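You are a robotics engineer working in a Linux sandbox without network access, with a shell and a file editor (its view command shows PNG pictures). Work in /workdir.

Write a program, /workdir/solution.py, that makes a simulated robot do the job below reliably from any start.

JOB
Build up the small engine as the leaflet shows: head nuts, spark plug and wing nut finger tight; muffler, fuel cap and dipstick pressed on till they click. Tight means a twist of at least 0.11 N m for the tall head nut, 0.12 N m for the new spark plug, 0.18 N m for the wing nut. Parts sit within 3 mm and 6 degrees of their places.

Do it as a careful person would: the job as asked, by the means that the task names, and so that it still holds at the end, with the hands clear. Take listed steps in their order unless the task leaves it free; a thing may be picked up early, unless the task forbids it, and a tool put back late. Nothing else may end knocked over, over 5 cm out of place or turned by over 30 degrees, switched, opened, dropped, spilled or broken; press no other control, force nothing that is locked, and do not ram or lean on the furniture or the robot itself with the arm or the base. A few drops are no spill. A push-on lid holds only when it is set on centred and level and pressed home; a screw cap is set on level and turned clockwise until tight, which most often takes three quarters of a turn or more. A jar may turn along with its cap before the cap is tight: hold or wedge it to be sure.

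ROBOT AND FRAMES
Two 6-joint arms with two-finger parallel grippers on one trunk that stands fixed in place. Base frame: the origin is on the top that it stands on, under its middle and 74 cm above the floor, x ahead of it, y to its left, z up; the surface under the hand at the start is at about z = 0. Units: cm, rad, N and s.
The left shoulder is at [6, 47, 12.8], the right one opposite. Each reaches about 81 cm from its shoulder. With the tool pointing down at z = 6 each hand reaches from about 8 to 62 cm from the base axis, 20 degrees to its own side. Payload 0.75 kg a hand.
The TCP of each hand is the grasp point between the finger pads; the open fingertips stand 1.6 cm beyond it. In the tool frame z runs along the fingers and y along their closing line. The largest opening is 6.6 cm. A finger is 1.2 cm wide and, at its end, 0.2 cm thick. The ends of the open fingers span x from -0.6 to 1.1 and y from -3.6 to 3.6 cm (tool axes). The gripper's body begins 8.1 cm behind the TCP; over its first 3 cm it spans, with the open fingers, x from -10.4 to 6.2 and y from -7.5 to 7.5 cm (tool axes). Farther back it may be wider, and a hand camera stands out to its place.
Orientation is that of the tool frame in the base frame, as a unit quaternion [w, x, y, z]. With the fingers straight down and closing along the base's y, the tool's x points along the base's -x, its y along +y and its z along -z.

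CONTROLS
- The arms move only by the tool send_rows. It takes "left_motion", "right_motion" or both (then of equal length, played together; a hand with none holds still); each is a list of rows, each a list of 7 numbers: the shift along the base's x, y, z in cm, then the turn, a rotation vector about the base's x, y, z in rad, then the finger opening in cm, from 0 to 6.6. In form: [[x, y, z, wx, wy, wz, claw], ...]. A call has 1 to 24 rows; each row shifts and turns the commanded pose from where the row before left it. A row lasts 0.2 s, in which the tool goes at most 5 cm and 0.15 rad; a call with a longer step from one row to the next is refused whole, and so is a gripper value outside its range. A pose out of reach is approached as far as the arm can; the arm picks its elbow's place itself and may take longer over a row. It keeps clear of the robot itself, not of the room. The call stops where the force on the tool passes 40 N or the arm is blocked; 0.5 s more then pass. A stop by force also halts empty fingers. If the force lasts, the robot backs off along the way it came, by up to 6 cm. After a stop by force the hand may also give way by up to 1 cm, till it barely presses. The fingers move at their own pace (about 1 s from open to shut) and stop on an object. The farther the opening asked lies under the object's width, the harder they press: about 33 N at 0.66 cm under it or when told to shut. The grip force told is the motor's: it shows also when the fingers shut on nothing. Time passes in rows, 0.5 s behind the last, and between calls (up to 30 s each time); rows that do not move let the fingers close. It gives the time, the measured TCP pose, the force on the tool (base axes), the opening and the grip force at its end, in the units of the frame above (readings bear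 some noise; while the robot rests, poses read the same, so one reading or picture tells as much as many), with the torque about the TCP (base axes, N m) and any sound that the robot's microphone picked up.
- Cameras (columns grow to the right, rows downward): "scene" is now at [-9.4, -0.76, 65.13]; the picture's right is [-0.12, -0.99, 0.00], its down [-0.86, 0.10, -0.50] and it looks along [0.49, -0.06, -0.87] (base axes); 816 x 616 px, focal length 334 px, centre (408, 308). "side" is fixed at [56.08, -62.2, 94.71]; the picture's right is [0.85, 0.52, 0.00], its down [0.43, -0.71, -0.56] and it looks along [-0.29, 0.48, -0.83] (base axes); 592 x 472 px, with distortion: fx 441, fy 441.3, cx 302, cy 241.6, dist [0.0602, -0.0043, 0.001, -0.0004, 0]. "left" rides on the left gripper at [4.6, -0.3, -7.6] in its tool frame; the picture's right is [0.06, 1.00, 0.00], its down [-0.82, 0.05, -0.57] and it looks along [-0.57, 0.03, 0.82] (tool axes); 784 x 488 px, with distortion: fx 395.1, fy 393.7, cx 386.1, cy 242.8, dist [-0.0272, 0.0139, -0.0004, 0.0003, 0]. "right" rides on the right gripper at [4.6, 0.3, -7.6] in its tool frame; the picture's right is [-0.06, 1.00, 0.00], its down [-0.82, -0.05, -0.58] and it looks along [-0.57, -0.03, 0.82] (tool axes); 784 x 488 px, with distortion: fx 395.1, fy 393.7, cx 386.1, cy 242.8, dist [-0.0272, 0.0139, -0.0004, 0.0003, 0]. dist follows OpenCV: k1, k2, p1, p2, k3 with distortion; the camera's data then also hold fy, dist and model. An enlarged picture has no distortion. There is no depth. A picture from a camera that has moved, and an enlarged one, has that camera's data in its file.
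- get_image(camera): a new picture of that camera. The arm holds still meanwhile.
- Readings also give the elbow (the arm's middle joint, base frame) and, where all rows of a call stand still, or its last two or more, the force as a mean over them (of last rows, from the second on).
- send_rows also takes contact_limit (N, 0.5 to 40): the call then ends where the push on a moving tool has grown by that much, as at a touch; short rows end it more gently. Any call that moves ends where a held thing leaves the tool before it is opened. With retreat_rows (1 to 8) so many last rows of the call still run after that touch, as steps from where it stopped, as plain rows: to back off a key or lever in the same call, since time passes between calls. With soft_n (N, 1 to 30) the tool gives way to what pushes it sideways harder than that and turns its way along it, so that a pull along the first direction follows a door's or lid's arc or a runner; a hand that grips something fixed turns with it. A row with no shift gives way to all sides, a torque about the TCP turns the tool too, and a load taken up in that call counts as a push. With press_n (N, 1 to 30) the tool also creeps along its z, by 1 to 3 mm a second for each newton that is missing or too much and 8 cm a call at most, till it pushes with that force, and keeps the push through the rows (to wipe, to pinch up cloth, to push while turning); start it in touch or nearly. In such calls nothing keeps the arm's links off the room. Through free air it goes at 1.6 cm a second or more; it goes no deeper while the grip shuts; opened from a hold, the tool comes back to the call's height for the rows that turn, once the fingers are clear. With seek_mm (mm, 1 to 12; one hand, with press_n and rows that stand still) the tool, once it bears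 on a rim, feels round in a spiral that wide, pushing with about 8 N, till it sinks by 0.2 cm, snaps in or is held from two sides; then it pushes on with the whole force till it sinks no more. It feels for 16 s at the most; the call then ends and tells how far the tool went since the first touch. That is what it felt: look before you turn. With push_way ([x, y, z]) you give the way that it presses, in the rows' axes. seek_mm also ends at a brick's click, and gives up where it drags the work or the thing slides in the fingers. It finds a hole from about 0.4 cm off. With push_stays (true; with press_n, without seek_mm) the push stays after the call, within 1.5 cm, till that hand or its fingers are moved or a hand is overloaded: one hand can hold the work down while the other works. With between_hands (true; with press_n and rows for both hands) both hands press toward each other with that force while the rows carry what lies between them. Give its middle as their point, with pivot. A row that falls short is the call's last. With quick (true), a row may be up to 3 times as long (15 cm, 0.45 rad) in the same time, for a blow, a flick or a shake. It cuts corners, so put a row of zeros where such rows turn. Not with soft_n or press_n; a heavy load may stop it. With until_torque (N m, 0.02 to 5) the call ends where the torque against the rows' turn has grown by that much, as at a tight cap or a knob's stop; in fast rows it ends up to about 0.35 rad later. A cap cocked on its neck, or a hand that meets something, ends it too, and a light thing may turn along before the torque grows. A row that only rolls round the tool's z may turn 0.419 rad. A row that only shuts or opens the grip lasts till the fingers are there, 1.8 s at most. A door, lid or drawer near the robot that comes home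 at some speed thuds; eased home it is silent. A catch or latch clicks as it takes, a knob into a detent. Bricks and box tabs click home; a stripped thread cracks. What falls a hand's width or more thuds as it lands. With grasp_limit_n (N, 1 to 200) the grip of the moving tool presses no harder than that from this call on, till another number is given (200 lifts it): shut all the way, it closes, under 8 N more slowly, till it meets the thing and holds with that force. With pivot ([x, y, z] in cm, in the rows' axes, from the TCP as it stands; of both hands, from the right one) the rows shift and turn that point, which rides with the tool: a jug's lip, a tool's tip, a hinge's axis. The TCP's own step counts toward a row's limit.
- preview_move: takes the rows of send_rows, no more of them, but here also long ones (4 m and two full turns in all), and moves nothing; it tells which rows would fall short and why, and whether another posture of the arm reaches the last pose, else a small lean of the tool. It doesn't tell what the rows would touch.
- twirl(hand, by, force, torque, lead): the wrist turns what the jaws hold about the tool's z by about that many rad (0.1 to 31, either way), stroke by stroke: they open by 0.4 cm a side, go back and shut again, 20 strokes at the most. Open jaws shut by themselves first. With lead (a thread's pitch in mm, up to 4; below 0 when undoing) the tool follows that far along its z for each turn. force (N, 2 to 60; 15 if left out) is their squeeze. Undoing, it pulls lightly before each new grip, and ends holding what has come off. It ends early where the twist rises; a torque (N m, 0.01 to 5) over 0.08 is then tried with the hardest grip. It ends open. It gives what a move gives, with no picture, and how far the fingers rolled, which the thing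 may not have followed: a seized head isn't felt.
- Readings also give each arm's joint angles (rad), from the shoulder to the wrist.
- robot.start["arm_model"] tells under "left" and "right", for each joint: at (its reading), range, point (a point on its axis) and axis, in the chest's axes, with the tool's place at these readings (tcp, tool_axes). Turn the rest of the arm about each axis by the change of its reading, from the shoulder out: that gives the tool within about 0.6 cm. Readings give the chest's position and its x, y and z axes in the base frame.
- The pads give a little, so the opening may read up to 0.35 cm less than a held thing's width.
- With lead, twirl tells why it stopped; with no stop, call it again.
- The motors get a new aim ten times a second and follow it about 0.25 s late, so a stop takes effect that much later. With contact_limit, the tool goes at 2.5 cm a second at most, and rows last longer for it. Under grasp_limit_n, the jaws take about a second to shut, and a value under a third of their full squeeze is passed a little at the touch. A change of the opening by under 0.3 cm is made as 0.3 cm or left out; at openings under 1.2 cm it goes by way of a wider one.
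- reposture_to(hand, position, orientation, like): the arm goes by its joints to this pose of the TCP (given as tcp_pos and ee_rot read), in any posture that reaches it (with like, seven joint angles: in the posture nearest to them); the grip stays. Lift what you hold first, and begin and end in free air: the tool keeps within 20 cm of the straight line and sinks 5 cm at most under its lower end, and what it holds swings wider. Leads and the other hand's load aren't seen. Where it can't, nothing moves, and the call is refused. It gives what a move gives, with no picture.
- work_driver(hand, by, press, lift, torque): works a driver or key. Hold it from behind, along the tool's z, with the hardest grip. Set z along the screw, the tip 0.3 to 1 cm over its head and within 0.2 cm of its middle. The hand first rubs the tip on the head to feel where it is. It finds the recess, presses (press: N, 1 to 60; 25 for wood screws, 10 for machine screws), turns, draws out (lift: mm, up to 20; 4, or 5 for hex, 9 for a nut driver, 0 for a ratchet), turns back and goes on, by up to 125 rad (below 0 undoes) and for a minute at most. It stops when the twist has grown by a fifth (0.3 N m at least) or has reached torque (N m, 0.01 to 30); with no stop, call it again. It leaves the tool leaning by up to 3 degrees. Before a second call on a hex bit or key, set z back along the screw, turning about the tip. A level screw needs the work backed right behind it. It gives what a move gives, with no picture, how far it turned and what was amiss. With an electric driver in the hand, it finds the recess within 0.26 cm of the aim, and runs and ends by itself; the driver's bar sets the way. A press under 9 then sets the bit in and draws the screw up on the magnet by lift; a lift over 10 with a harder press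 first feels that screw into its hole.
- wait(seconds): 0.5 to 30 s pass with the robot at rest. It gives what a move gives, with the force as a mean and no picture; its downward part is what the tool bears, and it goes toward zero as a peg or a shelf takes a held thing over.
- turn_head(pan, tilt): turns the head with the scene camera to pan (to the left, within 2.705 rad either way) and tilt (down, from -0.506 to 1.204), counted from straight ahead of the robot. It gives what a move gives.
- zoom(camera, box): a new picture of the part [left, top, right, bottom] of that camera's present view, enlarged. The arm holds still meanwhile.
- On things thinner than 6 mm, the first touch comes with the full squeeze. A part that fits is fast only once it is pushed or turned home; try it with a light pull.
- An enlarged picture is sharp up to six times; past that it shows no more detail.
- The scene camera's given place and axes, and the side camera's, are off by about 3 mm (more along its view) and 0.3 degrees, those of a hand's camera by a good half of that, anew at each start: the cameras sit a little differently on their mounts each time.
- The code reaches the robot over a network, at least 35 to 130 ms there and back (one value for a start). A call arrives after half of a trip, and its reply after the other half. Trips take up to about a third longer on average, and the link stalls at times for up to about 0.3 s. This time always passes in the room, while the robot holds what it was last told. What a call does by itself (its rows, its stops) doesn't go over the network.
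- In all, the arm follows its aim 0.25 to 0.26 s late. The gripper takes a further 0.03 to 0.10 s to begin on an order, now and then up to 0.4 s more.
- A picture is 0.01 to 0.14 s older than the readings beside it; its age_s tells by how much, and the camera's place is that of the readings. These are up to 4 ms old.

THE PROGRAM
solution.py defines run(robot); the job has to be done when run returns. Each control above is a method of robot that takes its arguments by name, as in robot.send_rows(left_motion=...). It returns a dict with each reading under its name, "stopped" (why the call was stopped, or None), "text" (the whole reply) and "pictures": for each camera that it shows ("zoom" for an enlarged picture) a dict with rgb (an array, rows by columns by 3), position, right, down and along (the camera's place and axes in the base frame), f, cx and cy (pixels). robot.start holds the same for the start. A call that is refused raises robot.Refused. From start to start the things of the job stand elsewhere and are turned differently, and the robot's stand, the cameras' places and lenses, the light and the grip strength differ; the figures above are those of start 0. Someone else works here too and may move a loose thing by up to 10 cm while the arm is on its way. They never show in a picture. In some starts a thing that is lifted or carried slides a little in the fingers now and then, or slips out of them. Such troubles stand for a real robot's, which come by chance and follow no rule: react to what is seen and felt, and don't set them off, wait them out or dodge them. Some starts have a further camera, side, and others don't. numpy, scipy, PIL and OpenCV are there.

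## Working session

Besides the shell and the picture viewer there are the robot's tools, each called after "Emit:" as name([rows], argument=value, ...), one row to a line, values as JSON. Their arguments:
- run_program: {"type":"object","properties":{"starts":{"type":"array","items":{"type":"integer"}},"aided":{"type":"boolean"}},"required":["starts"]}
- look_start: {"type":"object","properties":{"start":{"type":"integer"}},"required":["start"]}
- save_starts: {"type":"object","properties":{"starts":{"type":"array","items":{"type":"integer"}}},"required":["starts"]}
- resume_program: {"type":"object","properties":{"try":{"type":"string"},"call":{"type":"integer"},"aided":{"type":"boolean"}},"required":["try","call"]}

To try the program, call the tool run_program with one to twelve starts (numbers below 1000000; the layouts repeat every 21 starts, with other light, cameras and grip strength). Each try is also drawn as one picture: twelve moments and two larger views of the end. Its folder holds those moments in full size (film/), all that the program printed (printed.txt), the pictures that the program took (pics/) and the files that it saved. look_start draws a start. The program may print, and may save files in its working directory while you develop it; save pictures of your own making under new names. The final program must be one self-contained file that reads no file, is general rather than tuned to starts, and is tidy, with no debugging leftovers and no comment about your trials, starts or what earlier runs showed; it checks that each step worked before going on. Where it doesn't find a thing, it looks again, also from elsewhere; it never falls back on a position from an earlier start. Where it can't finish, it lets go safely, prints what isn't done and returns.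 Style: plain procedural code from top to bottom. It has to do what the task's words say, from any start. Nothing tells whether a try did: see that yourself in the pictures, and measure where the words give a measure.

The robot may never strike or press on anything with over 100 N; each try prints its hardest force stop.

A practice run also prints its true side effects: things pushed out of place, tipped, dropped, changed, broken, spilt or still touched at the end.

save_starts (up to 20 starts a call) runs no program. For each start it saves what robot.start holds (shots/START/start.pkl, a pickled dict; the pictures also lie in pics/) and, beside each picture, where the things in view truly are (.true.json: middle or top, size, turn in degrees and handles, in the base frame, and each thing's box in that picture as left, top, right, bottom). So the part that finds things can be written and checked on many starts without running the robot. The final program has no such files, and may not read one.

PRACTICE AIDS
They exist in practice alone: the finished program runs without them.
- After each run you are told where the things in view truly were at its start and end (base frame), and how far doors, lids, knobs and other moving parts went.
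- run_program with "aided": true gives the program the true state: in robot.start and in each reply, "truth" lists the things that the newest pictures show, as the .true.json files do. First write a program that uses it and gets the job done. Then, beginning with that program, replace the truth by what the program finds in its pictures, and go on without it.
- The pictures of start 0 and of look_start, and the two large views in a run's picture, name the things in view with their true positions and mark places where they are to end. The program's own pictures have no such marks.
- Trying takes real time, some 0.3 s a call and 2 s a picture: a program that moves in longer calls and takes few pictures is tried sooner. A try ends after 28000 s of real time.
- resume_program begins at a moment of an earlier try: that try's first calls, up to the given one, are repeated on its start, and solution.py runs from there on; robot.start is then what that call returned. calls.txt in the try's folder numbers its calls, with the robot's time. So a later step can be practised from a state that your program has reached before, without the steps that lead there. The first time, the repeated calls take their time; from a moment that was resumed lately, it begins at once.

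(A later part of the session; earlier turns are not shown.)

Emit:
run_program(starts=[2,7], aided=true)

```text
start 2: the program ran to its end; ended at 910 s after 651 calls; force stops 0; side effects: none; picture: runs/043_start2/film.png
truly, at the start (base frame, cm): intake valve middle [13.8, -14.3, 0.7], turned -143.0 degrees; exhaust valve middle [5.5, -32.0, 0.7], turned 61.0 degrees; dowel sleeve middle [22.7, 49.7, 0.7], turned 29.0 degrees; copper head gasket middle [42.1, 23.5, 1.3], turned -91.0 degrees; cylinder head middle [52.9, 3.6, 1.5], turned 77.0 degrees; air cleaner pan middle [13.3, 6.9, 0.7], turned 58.0 degrees; pleated element middle [30.4, -30.1, 1.8], turned 77.0 degrees; air cleaner lid middle [31.9, -48.7, 0.6], turned 132.0 degrees; tank strainer middle [23.4, 21.3, 1.6], turned -158.0 degrees; tall head nut middle [31.8, -17.8, 0.9], turned -49.0 degrees; tall head nut middle [43.0, -43.2, 0.9], turned -35.0 degrees; tall head nut middle [24.3, -31.9, 0.9], turned 65.0 degrees; tall head nut middle [23.7, -15.0, 0.9], turned -91.0 degrees; new spark plug middle [45.3, -21.7, 6.4], turned -89.0 degrees; wing nut middle [39.9, -36.8, 0.8], turned 173.0 degrees; muffler middle [46.3, 40.7, 2.1], turned -106.0 degrees
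truly, at the end (base frame, cm): intake valve middle [13.8, -14.3, 0.7], turned -143.0 degrees; exhaust valve middle [5.5, -32.0, 0.7], turned 61.0 degrees; dowel sleeve middle [22.7, 49.7, 0.7], turned 29.0 degrees; dowel sleeve middle [41.4, 1.3, 0.7], turned -178.0 degrees; copper head gasket middle [42.1, 23.5, 1.3], turned -91.0 degrees; cylinder head middle [52.9, 3.6, 1.5], turned 77.0 degrees; air cleaner pan middle [29.0, -8.0, 15.7], turned 128.0 degrees; pleated element middle [29.1, -7.9, 17.1], turned 48.0 degrees; air cleaner lid middle [29.1, -8.0, 18.6], turned -178.0 degrees; tank strainer middle [33.2, 13.6, 14.3], turned 74.0 degrees; tall head nut middle [31.8, -17.8, 0.9], turned -49.0 degrees; tall head nut middle [43.0, -43.2, 0.9], turned -35.0 degrees; tall head nut middle [24.3, -31.9, 0.9], turned 65.0 degrees; tall head nut middle [23.7, -15.0, 0.9], turned -91.0 degrees; new spark plug middle [45.3, -21.7, 6.4], turned -89.0 degrees; wing nut middle [39.9, -36.8, 0.8], turned 173.0 degrees

start 7: the program ran to its end; ended at 943 s after 683 calls; force stops 0; side effects: none; picture: runs/043_start7/film.png
truly, at the start (base frame, cm): intake valve middle [23.4, -17.6, 0.7], turned 171.0 degrees; exhaust valve middle [16.2, -31.2, 0.7], turned 114.0 degrees; dowel sleeve middle [22.2, 38.4, 0.7], turned -106.0 degrees; dowel sleeve middle [45.7, 21.0, 0.7], turned 84.0 degrees; copper head gasket middle [51.3, 30.1, 1.3], turned -79.0 degrees; cylinder head middle [29.8, 26.5, 1.5], turned 40.0 degrees; air cleaner pan middle [53.4, 7.6, 0.7], turned -50.0 degrees; pleated element middle [51.8, -1.6, 1.8], turned -86.0 degrees; air cleaner lid middle [10.3, -18.6, 0.6], turned -50.0 degrees; tank strainer middle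 [43.3, 40.8, 1.6], turned 179.0 degrees; tall head nut middle [25.5, -33.8, 0.9], turned -103.0 degrees; tall head nut middle [45.2, -2.2, 0.9], turned -62.0 degrees; tall head nut middle [44.9, -43.0, 0.9], turned 172.0 degrees; tall head nut middle [38.7, -44.5, 0.9], turned -69.0 degrees; new spark plug middle [35.4, -26.2, 6.4], turned -74.0 degrees; wing nut middle [29.9, -44.7, 0.8], turned 1.0 degrees
truly, at the end (base frame, cm): intake valve middle [23.4, -17.6, 0.7], turned 171.0 degrees; exhaust valve middle [16.2, -31.2, 0.7], turned 114.0 degrees; dowel sleeve middle [22.2, 38.4, 0.7], turned -106.0 degrees; dowel sleeve middle [45.7, 21.0, 0.7], turned 84.0 degrees; copper head gasket middle [51.3, 30.1, 1.3], turned -79.0 degrees; cylinder head middle [29.8, 26.5, 1.5], turned 40.0 degrees; air cleaner pan middle [29.0, -8.1, 15.7], turned -25.0 degrees; pleated element middle [29.0, -8.1, 17.1], turned -65.0 degrees; air cleaner lid middle [29.0, -8.1, 18.6], turned -92.0 degrees; tall head nut middle [25.5, -33.8, 0.9], turned -103.0 degrees; tall head nut middle [45.2, -2.2, 0.9], turned -62.0 degrees; tall head nut middle [44.9, -43.0, 0.9], turned 172.0 degrees; tall head nut middle [38.7, -44.5, 0.9], turned -69.0 degrees; new spark plug middle [35.4, -26.2, 6.4], turned -74.0 degrees; wing nut middle [29.9, -44.7, 0.8], turned 1.0 degrees; muffler middle [12.5, 28.3, 2.1], turned 39.0 degrees
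```

```bash
cd /workdir && ls && for s in 2 7; do echo == $s; ./lg 043_start$s | grep -a "DROP\|TROUBLE\|STEP\|plan\|FAILED\|staging\|trouble" | cut -c1-200 | head -60; done
```

```text
__pycache__
an1.py
an2.py
an3.py
an4.py
arm1.py
arm2.py
build.py
cam.py
dev.py
devtruth.py
drift.py
e1.py
e2.py
ed.py
eng.pkl
eng.py
eng2.py
exy.json
exy.py
harness.py
lg
lib.py
ls1.py
m1.py
m_head.py
m_leaf.py
m_plug.py
m_three.py
mk.sh
mk2.sh
mk3.sh
mk4.sh
montage.py
odd
offline.py
parts1.py
parts2.py
parts3.py
pfit.py
pics
plan_lib.py
rawlog.py
runs
selfB.pkl
sheet.py
shots
solution.py
solution_041.py
src
src_025
src_031
src_032
src_034
src_036
src_037
src_039
src_041
start0
t_18.py
t_at.py
t_b.py
t_blob.py
t_blob2.py
t_blob3.py
t_c.py
t_cal.py
t_cal2.py
t_creep.py
t_creep2.py
t_d.py
t_edge.py
t_eng.py
t_eng2.py
t_fallplan.py
t_first.py
t_flip.py
t_flipplan.py
t_g.py
t_hard.py
t_held.py
t_id.py
t_leaf.py
t_look.py
t_model.py
t_nut.py
t_odd.py
t_or.py
t_plan.py
t_plug.py
t_prev.py
t_prev2.py
t_prof.py
t_push.py
t_roll.py
t_roll2.py
t_see.py
t_self.py
t_slip.py
t_st.py
t_st2.py
t_survey.py
t_survey_.py
t_thor.py
t_tr.py
t_v.py
t_w2.py
t_w3.py
t_why.py
t_wing.py
t_z.py
v
== 2
[92|134s] STEP stage pan
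[92|134s] plan pan at [13.2 7.1 -0.] 4.88 left lean 45 [0. 0. 0.8] [-1.7 0.2 2.3 1.5 0.6 0.9] [-1.9 0.3 2.4 2. 1.1 -2.8]
[109|155s] staging at 120 3
[118|176s] DROP pan [([10.0, 11.6, 0.7], 180)]
[118|176s] STEP pan
[158|234s] plan pan at [10. 11.9 1.3] inf
[158|234s] plan pan at [10. 11.9 1.3] 4.64 left lean 135 [0. 0. 0.8] [-1.9 0.2 2.3 1.2 0.8 0.8] [-2.1 0.5 2.3 1.6 1.4 -2.8]
[184|273s] plan pan at [8.6 11.3 -0.] 0.43 right lean 8 [0. 0. 0.8] [1.5 0.8 1. -0. 1.2 0.2] [1. 0.2 1.5 0. 1.3 -0.]
[189|288s] plan pan at [6.7 12.3 0.] 0.50 right lean 8 [0. 0. 0.8] [1.5 0.9 0.9 0. 1.3 -0.3] [1. 0.2 1.5 0. 1.3 -0.]
[231|329s] STEP stage element
[232|329s] plan element at [30.5 -29.8 -0.] 3.54 right lean 52 [0. 0. 3.2] [1.2 0.2 2.4 -1.1 1.1 -0.6] [-0.1 0.4 2.4 1.4 1.4 -2.8]
[244|346s] staging at 128 3
[253|368s] DROP element [([34.2, -25.2, 2.5], 90)]
[253|368s] STEP element
[290|422s] plan element at [33.9 -26.7 2.5] 1.75 right lean 67 [0. 0. 3.2] [0.8 0.4 1.7 -0.2 1.3 2.6] [0.6 0.5 1.3 1.1 1.8 1.1]
[329|468s] STEP stage lid
[330|468s] plan lid at [32. -48.4 -0.] 3.98 right lean 45 [0. 0. 0.65] [-0.2 0.5 1.9 0.2 1.5 0.2] [0. 0.3 2.4 1.4 1.2 -2.7]
[346|488s] staging at 112 1
[355|508s] DROP lid [([33.7, -30.5, 0.6], 180)]
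[355|508s] STEP lid
[394|556s] plan lid at [33.7 -30.3 1.2] inf
[394|556s] plan lid at [33.7 -30.3 1.2] 4.63 right lean 135 [0. 0. 0.65] [1. 0.2 2.4 -1.1 0.9 -0.7] [1.3 0.5 2.2 -1.3 1.5 2.7]
[417|594s] plan lid at [32.6 -26.2 -0.] 0.71 right lean 0 [0. 0. 0.65] [0.7 0.2 2.1 0. 0.9 -0.1] [1. 0.3 1.2 0. 1.6 -0.]
[422|602s] TROUBLE the lid is not where it was ['bring:261', 'take:167', 'doubt:24']
[423|605s] STEP lid
[423|605s] plan lid at [28.6 -24.2 -0.1] 0.71 right lean 0 [0. 0. 0.65] [0.8 0.1 2.2 -0. 0.8 0.] [1. 0.3 1.2 0. 1.6 -0.]
[452|634s] STEP stage strainer
[453|634s] plan strainer at [23.3 21.5 0.] 4.21 left lean 60 [0. 0. 3.1] [-1.5 0.4 2.1 0.9 1.4 -2.6] [-1.8 0.1 2.5 1.8 0.9 0.5]
[467|655s] staging at 120 3
[476|680s] DROP strainer [([18.4, 4.0, 1.6], 0)]
[476|680s] STEP strainer
[508|728s] plan strainer at [18.4 4.2 0.] 1.23 left lean 7 [0. 0. 3.1] [-1.4 0.4 1.6 0.2 1.1 1.4] [-0.9 0.3 1.3 0. 1.7 0.2]
[539|765s] STEP stage fuel cap
[540|765s] plan fuel cap at [25.8 41.1 0.] 3.86 left lean 45 [0. 0. 1.1] [0. 0.3 2.2 -0.3 1.4 -0.3] [0.3 0.4 2.2 -1.1 1.5 2.7]
[553|782s] staging at 120 3
[562|802s] DROP fuel cap []
[562|802s] STEP fuel cap
[596|841s] plan fuel cap at [35.5 39.4 0.] 0.55 left lean 0 [0. 0. 1.1] [-0.3 0.1 2.2 0. 0.8 -0.] [-0.9 0.3 1.4 0. 1.5 -0.1]
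[598|846s] plan fuel cap at [35.5 39.3 1.8] inf
[599|846s] plan fuel cap at [35.5 39.3 1.8] 4.31 left lean 135 [0. 0. 1.1] [0.2 0.3 2.3 -0.9 1.1 -0.7] [0.4 0.5 2.2 -1.2 1.6 2.8]
[617|875s] plan fuel cap at [35.5 39.1 -0.] 0.55 left lean 0 [0. 0. 1.1] [-0.3 0.1 2.2 0. 0.8 -0.] [-0.9 0.3 1.4 0. 1.5 -0.1]
== 7
[72|132s] STEP stage pan
[72|132s] plan pan at [52.9 8.1 -0.] 4.64 left lean 52 [0. 0. 0.8] [-0.4 1. 1. -1. 1.2 1.8] [-1.8 0.2 2.6 1.9 1. 0.4]
[89|152s] staging at 120 3
[98|184s] DROP pan []
[98|184s] STEP pan
[141|235s] plan pan at [12. 13. 1.3] inf
[141|235s] plan pan at [12. 13. 1.3] 4.68 left lean 135 [0. 0. 0.8] [-1.9 0.3 2.3 1. 0.9 0.8] [-2. 0.5 2.3 1.6 1.4 -2.8]
[166|272s] plan pan at [10.1 11.3 -0.] 0.41 right lean 8 [0. 0. 0.8] [1.5 0.8 0.9 -0. 1.2 0.2] [1.1 0.2 1.5 -0. 1.3 0.]
[173|288s] TROUBLE the pan is not where it was ['bring:261', 'take:167', 'doubt:24']
[175|296s] STEP pan
[175|296s] plan pan at [6.5 13.7 -0.] 0.53 right lean 15 [0. 0. 0.8] [1.5 0.9 0.8 0.2 1.2 -0.9] [1.1 0.1 1.6 -0. 1.1 0.]
[221|346s] STEP stage element
[221|346s] plan element at [51.4 -1.1 -0.] 4.00 left lean 52 [0. 0. 3.2] [-0.6 0.9 1.1 -1. 0.9 -1.6] [-1.8 0.3 2.5 1.9 1. -2.8]
[241|374s] staging at 120 1
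[250|401s] DROP element [([16.2, 8.0, 2.5], 90)]
[250|401s] STEP element
[294|442s] plan element at [17.1 7.1 2.5] 1.62 left lean 45 [0. 0. 3.2] [-1.6 0.1 2.4 1.5 0.6 1.] [-1.1 0.3 1.5 -0.2 0.6 0.3]
[341|498s] STEP stage lid
[342|498s] plan lid at [10.1 -18.3 -0.] 4.23 right lean 45 [0. 0. 0.65] [1.4 0.6 1.7 0.1 1.6 0.1] [0.9 0.4 2.3 1.5 1.2 -2.6]
[359|520s] staging at 112 1
[368|541s] DROP lid []
[368|541s] STEP lid
[407|582s] plan lid at [13.7 -12.6 1.2] inf
[407|582s] plan lid at [13.7 -12.6 1.2] 4.89 right lean 135 [0. 0. 0.65] [1.4 0.7 1.4 -0.1 1.8 -0.2] [2. 0.4 2.4 -1.7 1.4 2.9]
[428|618s] plan lid at [13.1 -12.8 -0.] 0.73 right lean 0 [0. 0. 0.65] [1.4 0.2 2.1 -0. 0.9 0.1] [1.1 0.3 1.2 0. 1.6 -1.]
[461|653s] STEP stage strainer
[461|653s] plan strainer at [42.6 41.3 0.] 3.38 left lean 52 [0. 0. 3.1] [0.1 0.7 1.3 -0.4 1.9 -0.4] [0.4 0.6 1.9 -1.1 1.6 2.6]
[479|677s] staging at 128 3
[488|696s] DROP strainer [([43.8, 38.6, 1.5], 82)]
[488|696s] STEP strainer
[523|732s] plan strainer at [43.1 37.4 1.3] 2.17 left lean 38 [0. 0. 3.1] [0.2 0.4 2. -0.8 1.2 2.3] [-0.7 0.6 1. -0.4 2. -0.8]
[556|770s] STEP stage fuel cap
[556|770s] plan fuel cap at [44.2 8.5 -0.] 4.29 left lean 52 [0. 0. 1.1] [-0.5 1. 1. -0.9 1.6 2.] [-1.8 0.2 2.5 1.9 0.8 0.5]
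[574|794s] staging at 112 1
[583|824s] DROP fuel cap []
[583|824s] STEP fuel cap
[621|860s] plan fuel cap at [11.2 11. 0.] 0.55 left lean 0 [0. 0. 1.1] [-1.4 0.2 2. -0. 0.9 -0.1] [-0.9 0.2 1.5 0. 1.4 -0.1]
[624|872s] plan fuel cap at [11.2 10.9 1.8] inf
[624|872s] plan fuel cap at [11.2 10.9 1.8] 4.69 left lean 135 [0. 0. 1.1] [-1.8 0.2 2.4 1.3 0.8 0.8] [-2. 0.5 2.3 1.6 1.4 -2.8]
[646|905s] plan fuel cap at [10.1 11.3 -0.] 0.55 left lean 0 [0. 0. 1.1] [-1.5 0.2 2. -0. 0.9 0.1] [-0.9 0.2 1.5 0. 1.4 -0.1]
```

```bash
cd /workdir && cp -r src src_043 && python3 build.py && wc -l solution.py && cat src/m_job.py && cat mk3.sh && cat harness.py | head -120
```

```text
2236 solution.py


# ---------------------------------------------------------------- the job

def look_at_seat(part):
    """Brings a hand's camera to a part's seat; gives the hand."""
    point, options = middle_of(part.name, world.engine @ part.seat), []
    for hand, distance, swing, lean in product(HANDS, (8, 11, 14), (-0.5, 0, 0.5), (0.15, 0.4)):
        joints = backward(hand, viewing_pose(hand, point, distance, swing, lean, 0))
        tight = arm_room(hand, joints[None], 6.6, things())[0] < 1.5
        options.append((posture_cost(joints) + 0.01 * norm(point - SHOULDER[hand]) + 0.1 * distance + 100 * tight, hand, joints))
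    _, hand, joints = min(options, key=lambda option: option[0])
    park(other(hand), watching=True)
    travel(hand, joints, 6.6)
    return hand


def height_on_seat(part, hand):
    """How high a part stands over its place, as the hand sees it from where it is or from a better place."""
    height = sight_seated(part, hand)
    if height is None:
        height = sight_seated(part, look_at_seat(part))
    if height is None:
        lose(part, 'is not on its place')
    return height


def find_on_seat(name, seat):
    """Looks whether a part has fallen into its place; the bare seat's edges make for a poorer fit, or for one too low."""
    part = new_part(name, world.engine @ seat)
    part.seat, part.seated = seat, True
    height = sight_seated(part, look_at_seat(part), 0.45)
    if height is not None and height > -0.12:
        world.parts.append(part)


def parts_for(name, seat):
    return [part for part in world.parts if part.name == name and (part.seat is seat or not part.seated)]


def part_for(name, seat):
    """The part that is on this seat already, else the handiest loose one."""
    views = [] if parts_for(name, seat) else survey()
    if not parts_for(name, seat):
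        find_on_seat(name, seat)
    if not parts_for(name, seat):
        find_fallen(name, views)
    parts = parts_for(name, seat)
    if not parts:
        world.ruled_out = []
        raise Trouble(f'the {name} is not to be found')
    for part in parts:
        part.seat = seat
    return min(parts, key=lambda part: -1 if part.seated or len(parts) == 1 else plan_move(part, goals_on_engine(name, seat)).cost)


def fit_on(name, seat):
    """Sets a part on its seat, fastens it and checks that it is down."""
    kind, part = KINDS[name], part_for(name, seat)
    height = height_on_seat(part, look_at_seat(part) if part.seated else bring(part))
    if height > kind.stop + 0.35 and not kind.top:
        height = height_on_seat(part, bring(part))
    if kind.thread:
        height = height_on_seat(part, screw_down(part))
    if kind.top and (not world.clicked if kind.stop else height > 0.2):
        height = height_on_seat(part, press_home(part))
    if kind.top and kind.stop and not world.clicked:
        raise Trouble(f'the {name} has not clicked')
    if height > 0.25 + 0.3 * world.clicked:
        raise Trouble(f'the {name} stands too high')
    world.tried, world.clicked = [], False


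def set_aside(part):
    """Sets a held part on a free spot of the table."""
    table = goals_on_table(part, goals_on_engine(part.name, part.seat))
    table.costs, opening = table.costs.clip(max=10), width_now(part.hand) + 1
    puts = put_options(table, part.hand, inverse(part.in_hand), opening)
    costs = with_room(part.hand, puts, [opening], things([part]))
    if np.isfinite(costs).any():
        put_down(part, puts.tools[costs.argmin()], table.frames[puts.index[costs.argmin()]])
    else:
        put_down(part, world.tried[-1], part.frame)


def clear_hands():
    """Empties the hands safely and takes them out of the way."""
    for hand in HANDS:
        part = held_by(hand)
        if part and width_now(hand) > 0.2:
            set_aside(part)
        elif part:
            world.parts = [kept for kept in world.parts if kept is not part]
        if world.arms[hand].opening < width_now(hand) - 0.2:
            set_fingers(hand, width_now(hand) + 0.8)
        park(hand)


def persist(action, *arguments):
    """Does a step, starting over with clear hands after any trouble; tells whether it got done."""
    for attempt in range(8):
        try:
            if attempt:
                clear_hands()
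            action(*arguments)
            return True
        except (Trouble, world.robot.Refused) as trouble:
            print(f'trouble: {trouble}')
    return False


def get_ready():
    find_engine()
    find_leaflet()
    for hand in HANDS:
        calibrate_arm(hand)
    survey()


def run(robot):
    begin(robot)
    steps = [(name, seat) for name, kind in KINDS.items() for seat in kind.seats]
    if persist(get_ready):
        while steps and persist(fit_on, *steps[0]):
            steps.pop(0)
    persist(clear_hands)
    print('not done: ' + ', '.join(name for name, _ in steps) if steps else 'the engine is built')
#!/bin/bash
cat > /workdir/solution.py <<G
import sys; sys.path.insert(0,'/workdir')
exec(open('/workdir/dev.py').read())
def job(robot): begin(Logged(robot)); persist(get_ready) and drop_job($1)
def run(robot):
    instrument()
    guarded(lambda: job(robot))
G
"""Development harness: logs calls, saves overlays and checkpoints. exec'd into dev's globals."""
import os, traceback
class Logged:
    def __init__(s,robot,n=0):
        s.r=robot; s.start=robot.start; s.Refused=robot.Refused; s.n=n; s.truth={}; s.log=[]; s.eat(robot.start); s.verbose=False
    def eat(s,r):
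        T=r.get('truth') or []
        if isinstance(T,dict): T=T.get('things',[])
        s.last_truth=T
        for t in T: s.truth[(t['name'],tuple(t['centre']))]=t
    def __getattr__(s,name):
        def call(**k):
            r=getattr(s.r,name)(**k); s.n+=1; s.eat(r)
            s.log.append((s.n,name,k,{a:b for a,b in r.items() if a not in('pictures','truth')}))
            odd=[f'{a}={str(b)[:110]}' for a,b in r.items() if (a=='stopped' and b) or 'out of reach' in a or 'sound' in a or 'hear' in a]
            if odd: say('   !',name,*odd)
            if s.verbose in k: h=[a[:-7] for a in k if 'motion' in a][0]; say('   .',{a:b for a,b in k.items() if 'motion' not in a},r[h+'_tcp_pos'],r[h+'_ft_force'],brief(r))
            return r
        return call
KNOWN=('stopped','text','pictures','truth','time_s','chest position','chest axes','head pan, tilt')
def brief(r):
    return ' '.join(f'{a}={b}' for a,b in r.items() if a not in KNOWN and not a.startswith(('left_','right_')) and 'joints allow' not in a)
def say(*a):
    with open('log.txt','a') as f: print(f"[{getattr(world,'robot',None) and world.robot.n}|{world.reading['time_s']:.0f}s]" if hasattr(world,'reading') else '',*a,file=f)
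def state(h):
    r=world.reading; return f"w={r[h+'_gripper_width']} g={r[h+'_grasp_force']} F={r[h+'_ft_force']} M={r[h+'_wrist_torque']}"
def checkpoint(tag):
    d={k:v for k,v in vars(world).items() if k!='robot'}
    for v in d['lenses'].values(): v.levels={}; v.things=[]
    pickle.dump(d,open(f'ck_{world.robot.n}.pkl','wb')); say('== checkpoint',tag)
def restore(robot,path):
    world.clicked=False; world.lifted=set(); vars(world).update(pickle.load(open(path,'rb'))); world.robot=Logged(robot,int(path.split('ck_')[-1][:-4]))
def snap(tag,view,items,point,half,px=420):
    os.makedirs('ov',exist_ok=True); snap.k+=1
    cv2.imwrite(f'ov/{world.robot.n:04d}_{snap.k%100:02d}_{tag.replace(" ","_")}.jpg',draw(view,items,crop=(point,half,px),gain=1.25,label=f'{world.robot.n} {tag}'),[1,88])
snap.k=0
def keep(tag,**k):
    """Stores a view with its context for work offline."""
    os.makedirs('views',exist_ok=True)
    vs=[SimpleNamespace(**{**vars(v),'levels':{},'things':[],'rgb':cv2.imencode('.jpg',v.rgb,[1,97])[1]}) for v in k.pop('views')]
    pickle.dump(dict(k,views=vs,things=things(),tag=tag),open(f'views/{world.robot.n:04d}_{tag.replace(" ","_")}.pkl','wb'))
def unkeep(f):
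    d=pickle.load(open(f,'rb'))
    for v in d['views']: v.rgb=cv2.imdecode(v.rgb,1)
    return d
def wrap(name):
    def deco(f):
        inner=globals()[name]; globals()[name]=lambda *a,**k: f(inner,*a,**k)
    return deco
LAST=SimpleNamespace(result=None,all=[])
def instrument():
    @wrap('fit')
    def _(f,*a,**k): LAST.result=f(*a,**k); LAST.all=LAST.all[-200:]+[LAST.result]; return LAST.result
    @wrap('search')
    def _(f,*a,**k): LAST.result=f(*a,**k); return LAST.result
    @wrap('sight_engine')
    def _(f,view,reach=0.25):
        E=world.engine; F=view.frame; r=f(view,reach); R=LAST.result
        say(f'  engine {view.camera} score {R.score:.2f} n {R.count} off',place(inverse(E)@R.frame,UP*DECK)-UP*DECK,(difference(E,R.frame)[3:]/DEG).round(1),'' if r is None else f'left {place(inverse(world.engine)@r,UP*DECK)-UP*DECK}')
        if r is None or reach>.5: snap('engine',view,[(shape_of('engine'),view.frame@inverse(F)@R.frame)],place(world.engine,UP*DECK),12,520)
        return r
    @wrap('sight_part')
    def _(f,part,P,views,*a,**k):
        LAST.all=[]; ok=f(part,P,views,*a,**k); R=([r for r in LAST.all if r.frame is part.frame] or [LAST.result])[0]; m=middle_of(part.name,R.frame)
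        say(f'  part {part.name} {ok} score {R.score:.2f} n {R.count} off',m-middle_of(part.name,P),(difference(P,unspun(part.name,R.frame,P) if KINDS[part.name].folds!=2 else R.frame)[3:]/DEG).round(1))
        snap(f'see {part.name} {R.score:.2f}',views[0],[(shape_of(part.name),R.frame)],m,shape_of(part.name).size+.6); keep('see '+part.name,views=views,name=part.name,frame=R.frame,start=P); return ok
    @wrap('sight_seated')
    def _(f,part,*a,**k):
        P=part.frame; h=f(part,*a,**k); R=LAST.result; m=middle_of(part.name,R.frame)
        say(f'  seated {part.name} {h if h is None else round(h,2)} score {R.score:.2f} n {R.count} at',place(inverse(world.engine@part.seat),R.frame[:3,3]),'tilt',round(tilt(R.frame)/DEG,1))
        for v in LAST.views: snap(f'set {part.name} {R.score:.2f}',v,[(shape_of(part.name),R.frame)],m,shape_of(part.name).size+1.2)
        keep('set '+part.name,views=LAST.views,name=part.name,frame=R.frame,start=P,seat=LAST.seat); return h
    @wrap('views_round')
    def _(f,*a,**k): LAST.views,LAST.seat=f(*a,**k); return LAST.views,LAST.seat
    @wrap('fit_engine')
    def _(f,view,reach):
        r=f(view,reach); R=LAST.result
        if view.camera=="scene" or "views_round"==sys._getframe(2).f_code.co_name:
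            say(f'  engine side {view.camera} score {R.score:.2f} n {R.count} off',place(inverse(world.engine)@R.frame,UP*DECK)-UP*DECK,(difference(world.engine,R.frame)[3:]/DEG).round(1))
            if r is None: snap('engine',view,[(shape_of('engine'),R.frame)],place(world.engine,UP*DECK),12,520)
        return r
    @wrap('sight_held')
    def _(f,part,views,*a,**k):
        P=part.in_hand; LAST.all=[]; T=tool_now(part.hand)
        try: f(part,views,*a,**k)
        finally:
            R=min(LAST.all,key=lambda r:norm(r.frame-T@part.in_hand)); Q=inverse(T)@R.frame; m=middle_of(part.name,R.frame)
            say(f'  held {part.name} score {R.score:.2f} ({LAST.all[0].score:.2f}/{LAST.result.score:.2f}) n {R.count} off',middle_of(part.name,Q)-middle_of(part.name,P),(difference(P,unspun(part.name,Q,P))[3:]/DEG).round(1),f'w={width_now(part.hand)}')
            for v in views: snap(f'held {part.name} {R.score:.2f}',v,[(shape_of(part.name),R.frame)],m,shape_of(part.name).size+.8)
            keep('held '+part.name,views=views,name=part.name,frame=R.frame,tool=T,start=T@P)
    @wrap('roll')
    def _(f,hand,angle,opening,*a,**k):
        q=joints_now(hand)[5]; ok=f(hand,angle,opening,*a,**k)
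        if opening<2 and (angle>.4 or twist_now(hand)>.19): say(f'  roll {joints_now(hand)[5]-q:.2f}/{angle:.2f} twist {twist_now(hand):.2f} w={width_now(hand)}',place(inverse(world.engine),place(tool_now(hand),UP)),round(180-tilt(tool_now(hand))/DEG,1))
        return ok
    @wrap('plan_move')
    def _(f,part,*a,**k):
        b=f(part,*a,**k)
        if any(part is p for p in world.parts): say(f'  plan {part.name} at',part.frame[:3,3].round(1),f'{b.cost:.2f}',*((b.hand,'lean',round(np.arccos(-b.grasp.tool[2,2])/DEG),b.grasp.at,backward(b.hand,b.pick).round(1),backward(b.hand,b.put).round(1)) if b.cost<1e9 else ()))
        return b
    @wrap('settle')
    def _(f,hand,target,tolerance=0.05,point=(0,0,0)):
        n=world.robot.n; f(hand,target,tolerance,point); now=tool_now(hand)
        say(f'  settle {world.robot.n-n} calls',place(now,point)-place(target,point),round(norm(difference(target,now)[3:])/DEG,2))
    @wrap('height_over')
    def _(f,part,seat):
        r=f(part,seat); say('  over seat',place(inverse(seat),(tool_now(part.hand)@part.in_hand)[:3,3]),state(part.hand)); return r
    @wrap('set_fingers')
    def _(f,hand,*a,**k): f(hand,*a,**k); say('  fingers',a,state(hand))
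    @wrap('identify')
    def _(f,blob,view):
        n=len(things()); r=f(blob,view); c,rad=circle_round(blob)
        if view.camera!='scene' and (r or len(blob)>30):
            new=things()[-1] if r else None
            say('  blob',view.camera,c[:2].round(),len(blob),new and new[0]); snap('blob',view,[(shape_of(new[0]),new[1])] if r else [],c,rad+2,240)
        return r
    @wrap('find_with')
    def _(f,camera):
        r=f(camera); say(' found with',camera,'missing',missing())
        if camera!='scene': keep('survey',views=[r[0]])
```

```bash
cd /workdir && cat src/k_handling.py
```

```text
# ---------------------------------------------------------------- seeing a part from close by

FINE = [0.2, 0.15, 0.1, 0.07, 0.05, 0.04]


def new_part(name, frame):
    return SimpleNamespace(name=name, frame=frame, hand=None, in_hand=None, seat=None, seated=False)


def lose(part, why):
    world.parts = [kept for kept in world.parts if kept is not part]
    raise Trouble(f'the {part.name} {why}')


def doubt(part, why, hand=None):
    """Gives up a part that may have moved or have been mistaken, unless a hand finds it anew; a spot that fails twice is ruled out."""
    world.parts = [kept for kept in world.parts if kept is not part]
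    if hand:
        find_with(hand)
    if part.name in missing():
        world.ruled_out.append((part.name, middle_of(part.name, part.frame)))
    raise Trouble(f'the {part.name} {why}')


def middle_of(name, frame):
    return place(frame, shape_of(name).middle)


def folds_of(name):
    return KINDS[name].folds if name in KINDS else 2


def twins(name, frame):
    """A pose and, of a hexagon, the one turned on by half a face."""
    return [frame @ spin for spin in SPINS[:1 + 2 * (folds_of(name) == 6):2]]


def lookalikes(name, frame):
    """Ways to rest that are easily taken for this one: a plate turned by quarters or off its stand, a part tipped or turned over."""
    spot = middle_of(name, frame)[:2]
    if folds_of(name) == 1:
        steps = (0, STAND_TOP * np.sign(STAND_TOP / 2 - frame[2, 3]))[:1 + (name == 'gasket')]
        return [shifted(frame @ spin, UP * step) for step in steps for spin in SPINS[::6]][1:]
    if folds_of(name) == 2 and tilt(frame) > 0.5:
        return [resting_pose(name, spot, heading(frame[:3, 2]), lean, spin) for lean, spin in KINDS[name].poses if lean]
    if abs(frame[2, 2]) > 0.9 and {UPRIGHT, UPSIDE_DOWN} <= set(KINDS[name].poses):
        return [resting_pose(name, spot, heading(frame[:3, 1]), 180 * (frame[2, 2] > 0), 0)]
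    return []


def resting_freedom(name, frame, reach, height=0.15):
    lying = tilt(frame) > 0.5
    turns = [0.1 if lying and folds_of(name) == 2 else 0.012, 0.012, min(0.3 * reach, 0.2) * bool(lying or folds_of(name))]
    return freedom(middle_of(name, frame), [reach, reach, height], turns, about_z(heading(frame[:3, 2])))


def leaning_freedom(name, frame, reach):
    return freedom(middle_of(name, frame), [reach, reach, 0.3], [0.15, 0.15, 0.2])


def sight_part(part, start, views, reach):
    """Fits a part that stands about in some views, the newest first; tells whether it is there."""
    name, shape = part.name, shape_of(part.name)
    hide_behind(views, [part])
    results = [search(shape, twins(name, frame), views, resting_freedom(name, frame, reach * 0.6), reach)
               for frame in [start] + lookalikes(name, start) * (not part.seated)]
    result = max(results, key=lambda found: evidence(found, 0.05 * (found is results[0])))
    leaning = search(shape, twins(name, result.frame), views, leaning_freedom(name, result.frame, reach * 0.6), reach)
    if evidence(leaning, -0.1) > evidence(result):
        result = leaning
    if result.score < 0.4 or result.count <= 20:
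        return False
    part.frame = result.frame
    note_stand(part)
    return True


def note_stand(part):
    """The gasket's stand is taken to be right under it, until the gasket has once been lifted."""
    if part.name == 'gasket' and abs(part.frame[2, 3] - STAND_TOP) < 0.6 and 'gasket' not in world.lifted:
        world.furniture['stand'] = shifted(part.frame, -UP * part.frame[2, 3])


def sight_held(part, views):
    """Fits a part in the fingers. It likely sits as before, but it may have slid."""
    hide_behind(views, [part])
    tool, shape = tool_now(part.hand), shape_of(part.name)
    before, pivot, axes = tool @ part.in_hand, place(tool, UP * 1.1), tool[:3, :3]
    free = freedom(pivot, [0.06, 0.07, 0.06], [0.03, 0.03, 0.03], axes)
    result = max((fit(shape, start, views, free, FINE) for start in twins(part.name, before)), key=lambda found: found.score)
    swings = [(0, angle, 0) for angle in (0, -0.1, 0.1, -0.2, 0.2, -0.3, 0.3)] + [(0, 0, angle) for angle in (-0.15, 0.15, -0.3, 0.3)]
    starts = [start for swing in swings for start in twins(part.name, turned(before, axes @ swing, pivot))]
    slid = search(shape, starts, views, freedom(pivot, [0.3, 0.08, 0.3], [0.04, 0.1, 0.06], axes), 1.0, 2)
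    if slid.score > result.score + 0.08 + 0.1 * (result.score > 0.5) and slid.count > 0.4 * result.count and evidence(slid) > evidence(result):
        result = slid
    if result.score < 0.3 or result.count < 15 or width_now(part.hand) < 0.2:
        raise Trouble(f'the {part.name} is not in the hand')
    part.in_hand = inverse(tool) @ result.frame


def views_round(part, hand):
    """Views of a part's seat from the working hand, the idle hand and the head, and the seat's pose in them."""
    park(other(hand), watching=True)
    views = [look(hand)]
    engine = sight_engine(views[0])
    engine = world.engine if engine is None else engine
    for camera in (other(hand), 'scene'):
        view = look(camera, place(engine, (*part.seat[:2, 3], DECK + 1)), 9)
        result = fit_engine(view, 0.25)
        if result is not None:
            view.frame = engine @ inverse(result.frame) @ view.frame
            views.append(view)
    return views, engine @ part.seat


def sight_seated(part, hand, least_score=0.35):
    """Fits a part on or above its seat; gives its height, or None if it isn't there."""
    kind, shape = KINDS[part.name], shape_of(part.name)
    views, seat = views_round(part, hand)
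    seat, turns = unspun(part.name, seat, part.frame), np.arange(36 // kind.folds if kind.folds > 1 else 1) * 10 * DEG
    play = 0.12 if part.name in ('element', 'strainer') else 0.04
    free = freedom(middle_of(part.name, seat), [play, play, 0.4], [0.015, 0.015, 0.15 if kind.folds > 1 else 0.01])
    starts = [shifted(seat, UP * height) @ pose(rotation=about_z(angle)) for height in np.arange(0, kind.entry + 0.3, 0.4) for angle in turns]
    result = search(shape, starts, hide_behind(views, [part]), free, 0.3, 3)
    if result.score < least_score or result.count < 15:
        return None
    part.frame = result.frame
    return place(inverse(seat), result.frame[:3, 3])[2]


# ---------------------------------------------------------------- taking and putting

NUDGES = [(0, 0), (0, 0), (0.1, 0), (-0.1, 0), (0, 0.1), (0, -0.1)]


def unspun(name, target, frame):
    """The target, turned about its axis as the frame is, if the part's spin makes no difference."""
    if KINDS[name].folds == 1:
        return target
    rotation = (inverse(target) @ frame)[:3, :3]
    return target @ pose(rotation=about_z(np.arctan2(rotation[1, 0] - rotation[0, 1], rotation[0, 0] + rotation[1, 1])))


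def carried_along(name, before, after):
    """The least motion that takes a part from one pose to another."""
    return (after if KINDS[name].folds == 2 else unspun(name, after, before)) @ inverse(before)


def tool_for(part, target, like):
    """The tool's pose, nearest to another one, that brings the held part to a target."""
    return unspun(part.name, target, like @ part.in_hand) @ inverse(part.in_hand)


def take(part, plan):
    """Picks a part up; if it lies so that the plan no longer serves, tells so and leaves it."""
    hand, grasp, arm, start = plan.hand, plan.grasp, world.arms[plan.hand], part.frame
    park(other(hand))
    world.tried.append(plan.pick)
    travel(hand, backward(hand, backed(plan.pick, 5.5)), min(open_width(grasp) + 0.5, 6.6))
    views = []
    for back in (2.8, 0.8, 0):
        views.insert(0, look(hand))
        if not sight_part(part, start, views, 1.5):
            world.tried.pop()
            doubt(part, 'is not where it was', hand)
        seen = part.frame
        before, now = outer_points(part.name, np.array([start, seen]))[..., 2].min(1)
        drift = UP * min(wrapped(now - before, STAND_TOP), now)
        part.frame = shifted(seen, -drift)
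        pick = carried_along(part.name, start, part.frame) @ plan.pick
        pick = shifted(pick, UP * max(-over_table(pick, open_width(grasp)), 0))
        if norm(difference(plan.pick, pick)[2:] * [0.25, 1, 1, 1]) > 0.2:
            world.tried.pop()
            return False
        if back > 1 and arm_room(hand, backward(hand, line(backed(pick, 4), pick, 4)), open_width(grasp), things([part])).min() < -0.1:
            return False
        pick = shifted(pick, drift)
        arm.opening = open_width(grasp)
        glide(hand, backed(pick, back), 0.8, back > 1)
        settle(hand, backed(pick, back), 0.06 if grasp.sink else 0.1, UP * TIP)
    if grasp.sink:
        pick = backed(pick, -grasp.sink)
        set_fingers(hand, 0, grasp_limit_n=3)
        glide(hand, pick, 0.15, False)
    if (tool_now(hand) - pick)[2, 3] > 0.35 + grasp.sink / 3:
        raise Trouble(f'the fingers do not get down to the {part.name}')
    set_fingers(hand, 0, grasp_limit_n=KINDS[part.name].squeeze)
    tool, lift = tool_now(hand), lift_of(part)
    part.hand, part.in_hand, part.seated = hand, inverse(tool) @ seen, False
    world.lifted.add(part.name)
    part.in_hand[1, 3] -= place(part.in_hand, grasp.at)[1]
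    glide(hand, shifted(tool, UP * lift), 0.5, False)
    sight_held(part, [look(hand)])
    return True


def height_over(part, seat):
    return place(inverse(seat), (tool_now(part.hand) @ part.in_hand)[:3, 3])[2]


def lower_into(part, put, lowest):
    """Brings the held part over its seat and down to a height above it; where it catches, tries again close by."""
    hand, kind = part.hand, KINDS[part.name]
    travel(hand, backward(hand, tool_for(part, shifted(world.engine @ part.seat, UP * (kind.entry + 1.5)), put)))
    for attempt, nudge in enumerate(NUDGES):
        for above in (0.8, 0.25)[attempt > 0:]:
            views, seat = views_round(part, hand)
            sight_held(part, views)
            target = shifted(seat, (*nudge, 0))
            settle(hand, tool_for(part, shifted(target, UP * (kind.entry + above)), put), 0.04 + 0.1 * above, part.in_hand[:3, 3])
        for height in sorted({max(kind.entry - 0.7, lowest), lowest}, reverse=True):
            goal, foot = tool_for(part, shifted(target, UP * height), put), part.in_hand[:3, 3]
            highest = max(height, kind.stop) + min(0.35, (kind.entry - kind.stop) / 2)
            glide(hand, goal, 0.25, False)
            if height_over(part, seat) > highest or kind.folds == 1 and norm((place(tool_now(hand), foot) - place(goal, foot))[:2]) > 0.1:
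                settle(hand, goal, 0.12, foot)
            if height_over(part, seat) > highest:
                break
        else:
            return shifted(seat, UP * kind.stop)
        glide(hand, tool_for(part, shifted(target, UP * (kind.entry + 0.8)), put), 0.5, False)
    raise Trouble(f'the {part.name} does not go in')


def let_go(part, frame):
    hand = part.hand
    frame = unspun(part.name, frame, tool_now(hand) @ part.in_hand)
    set_fingers(hand, width_now(hand) + 0.3 + KINDS[part.name].spread)
    part.hand, part.frame = None, frame
    if width_now(hand) < world.arms[hand].opening - 0.4:  # a finger has caught on something
        glide(hand, shifted(tool_now(hand), UP * 0.7), 0.15, False)
    glide(hand, backed(tool_now(hand), 3.5), 0.7)


def put_down(part, put, target):
    """Sets the held part on the table."""
    hand = part.hand
    travel(hand, backward(hand, tool_for(part, shifted(target, UP * 3), put)))
    glide(hand, tool_for(part, shifted(target, UP * 0.5), put), 0.6)
    down = tool_for(part, shifted(target, -UP * 0.15), put)
    glide(hand, shifted(down, UP * max(-over_table(down, width_now(hand) + 1), 0)), 0.2, False)
    let_go(part, shifted(target, -UP * 0.1))
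    if 0.5 < tilt(target) < 1:
        part.frame = resting_pose(part.name, (middle_of(part.name, target) - 2 * target[:3, 2])[:2], 0, *UPRIGHT)


def bring(part):
    """Takes a part, by way of the table if it lies awkwardly, and sets it on its seat; gives the hand that did it."""
    for _ in range(6):
        goals = goals_on_engine(part.name, part.seat)
        plan = plan_move(part, goals)
        if plan.cost > 4.0:
            table = goals_on_table(part, goals)
            first = plan_move(part, table, odd_grasps(part))
            if first.cost + 1 < plan.cost:
                if take(part, first):
                    put_down(part, first.put, table.frames[first.goal])
                continue
        if np.isfinite(plan.cost) and take(part, plan):
            frame, part.seated = lower_into(part, plan.put, goals.heights[plan.goal]), True
            let_go(part, frame)
            return plan.hand
    doubt(part, 'cannot be taken')


# ---------------------------------------------------------------- screwing and pressing

def twist_now(hand):
    """The torque against a clockwise turn, the wrist's friction included."""
    return -np.dot(world.reading[hand + '_wrist_torque'], tool_now(hand)[:3, 2])


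def roll(hand, angle, opening, joints=None, **limits):
    """Sets the fingers and turns the last joint alone, the others resting at some angles; tells if it got through."""
    arm, count = world.arms[hand], int(abs(angle) / 0.41) + 1
    aim = arm.aim if joints is None else np.r_[aim_for(hand, joints)[:5], arm.aim[5]]
    rows = rows_through(hand, [aim], arm.opening) * (joints is not None) + [([0.0] * 6 + [opening], aim)] * (opening != arm.opening)
    row = [0.0] * 3 + (forward(hand, aim)[:3, 2] * angle / count).tolist() + [opening]
    arm.opening = opening
    return send(hand, rows + [(row, aim + angle * np.eye(6)[5])] * count, **limits)


def from_above(part, hold, opening, lean_cost, sweep):
    """The hand and the pose for a grip along a part's axis, leaning no more than the reach asks."""
    point, options = place(part.frame, hold.at), []
    for hand, lean in product(HANDS, np.array([0, 2, 3, 4, 5, 6.5, 10, 15, 22]) * DEG):
        axis = np.cross(UP, unit((SHOULDER[hand] - point) * [1, 1, 0]))
        tools = np.array([turned(frame @ gripping(hold), axis * lean, point) for frame in part.frame @ SPINS[::24 // (KINDS[part.name].folds or 8)]])
        costs, joints = visit_costs(hand, tools[:, None])
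        room = arm_room(hand, joints[:, 0], opening, things([part]))
        costs += lean_cost * lean * (1 + 6 * lean) + 12 * (0.58 - joints[:, 0, 2]).clip(0)
        costs += np.where((room.min() if sweep else room) > 0, 0, 10) + 0.1 * np.abs(joints[:, 0, 5] + sweep)
        options.append((costs.min(), hand, tools[costs.argmin()]))
    cost, hand, tool = min(options, key=lambda option: option[0])
    if cost > 10:
        raise Trouble(f'the {part.name} is out of reach')
    return hand, tool


def hover_over(part, hand, tool, opening):
    """Goes to just above a pose at a part on its seat and looks; gives the corrected pose and the part's height."""
    start, kind = part.frame, KINDS[part.name]
    park(other(hand), watching=True)
    travel(hand, raised(hand, backward(hand, tool), 2.6), opening)
    height = sight_seated(part, hand)
    if height is None:
        lose(part, 'is not on its place')
    spin = heading((inverse(start) @ part.frame)[:3, 0]) * bool(kind.folds)
    spin = wrapped(spin, 2 * np.pi / (kind.folds or 1))
    return shifted(tool, part.frame[:3, 3] - start[:3, 3]) @ pose(rotation=about_z(-spin)), height


def wrist_friction(hand):
    opening, rest, twists = world.arms[hand].opening, sunk(hand, 0.15), []
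    for angle in (0.15, -0.15):
        roll(hand, angle, opening, rest, grasp_limit_n=200)
        twists.append(twist_now(hand))
    return np.clip((twists[0] - twists[1]) / 2, 0.07, 0.2)


def screw_down(part):
    """Turns a part down its thread until it is tight: in long strokes at first, then feeling the twist step by step."""
    kind = KINDS[part.name]
    thread, face, lead = kind.thread, 2 * np.pi / kind.folds, kind.thread.pitch / (2 * np.pi)
    opening, end = thread.hold.width + 0.75, (face * (5.4 // face) + thread.play) / 2
    hand, tool = from_above(part, thread.hold, opening, 25, end)
    arm, (tool, first) = world.arms[hand], hover_over(part, hand, tool, opening)
    glide(hand, backed(tool, 1.2), 0.6)
    settle(hand, tool, 0.07, UP)
    friction, twist, wary, play = wrist_friction(hand), 0.0, 0, thread.play
    height = kind.stop if first > kind.stop - 0.25 else first
    while twist < thread.twist and height > -0.4:
        rest = None
        if arm.aim[5] > end - 0.05 and twist < 0.1 or arm.aim[5] > 2.9:
            rest, play = backward(hand, shifted(tool, UP * (max(height, 0) - first))), thread.play
            roll(hand, -face * ((arm.aim[5] + end + 0.1 - play) // face) - play, opening, rest)
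            settle(hand, forward(hand, np.r_[rest[:5], joints_now(hand)[5]]), 0.2, UP)
        before, free = joints_now(hand)[5], min(end - arm.aim[5], (height - 0.08) / lead + play)
        if free > 0.5 and wary <= 0 and twist < 0.1:
            wary = 0 if roll(hand, free, thread.shut, rest, until_torque=0.16) else 2
        else:
            roll(hand, 0.08 if twist > 0.1 or wary == 2 else 0.15 if thread.play else 0.3, thread.shut, rest)
            wary -= 1
        done = max(joints_now(hand)[5] - before, 0.05)
        twist, height, play = twist_now(hand) - friction, height - max(done - play, 0) * lead, max(play - done, 0)
        if width_now(hand) < 1.0:
            twist, height = 0.0, -1.0
    jammed = height > 0.2 or norm((place(tool_now(hand), UP) - place(tool, UP))[:2]) > 0.45
    roll(hand, -thread.play / 2, opening + 0.3)
    glide(hand, forward(hand, raised(hand, joints_now(hand), 2.8)), 0.7)
    if twist < thread.twist or jammed:
        raise Trouble(f'the {part.name} does not get tight')
    return hand


def press_home(part):
    """Pushes a part down with the shut fingers, harder and harder, until it clicks; a valve only until it is down."""
    kind = KINDS[part.name]
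    hand, tool = from_above(part, grip(kind.top, 0, TIP), 0.0, 3, 0)
    tool, height = hover_over(part, hand, tool, 2.0)
    set_fingers(hand, 0, grasp_limit_n=200)
    settle(hand, shifted(tool, UP * 0.3), 0.1, UP * TIP)
    for force in (10, 17, 24, 30):
        reply = ask('send_rows', **{hand + '_motion': [[0.0] * 7] * 10}, press_n=force, push_way=[0, 0, -1])
        if world.clicked or reply['stopped'] or tool_now(hand)[2, 3] < tool[2, 3] - height - (0.8 if kind.stop else 0):
            break
    retake(hand)
    travel(hand, raised(hand, joints_now(hand), 3.5), 2.0)
    return hand
```

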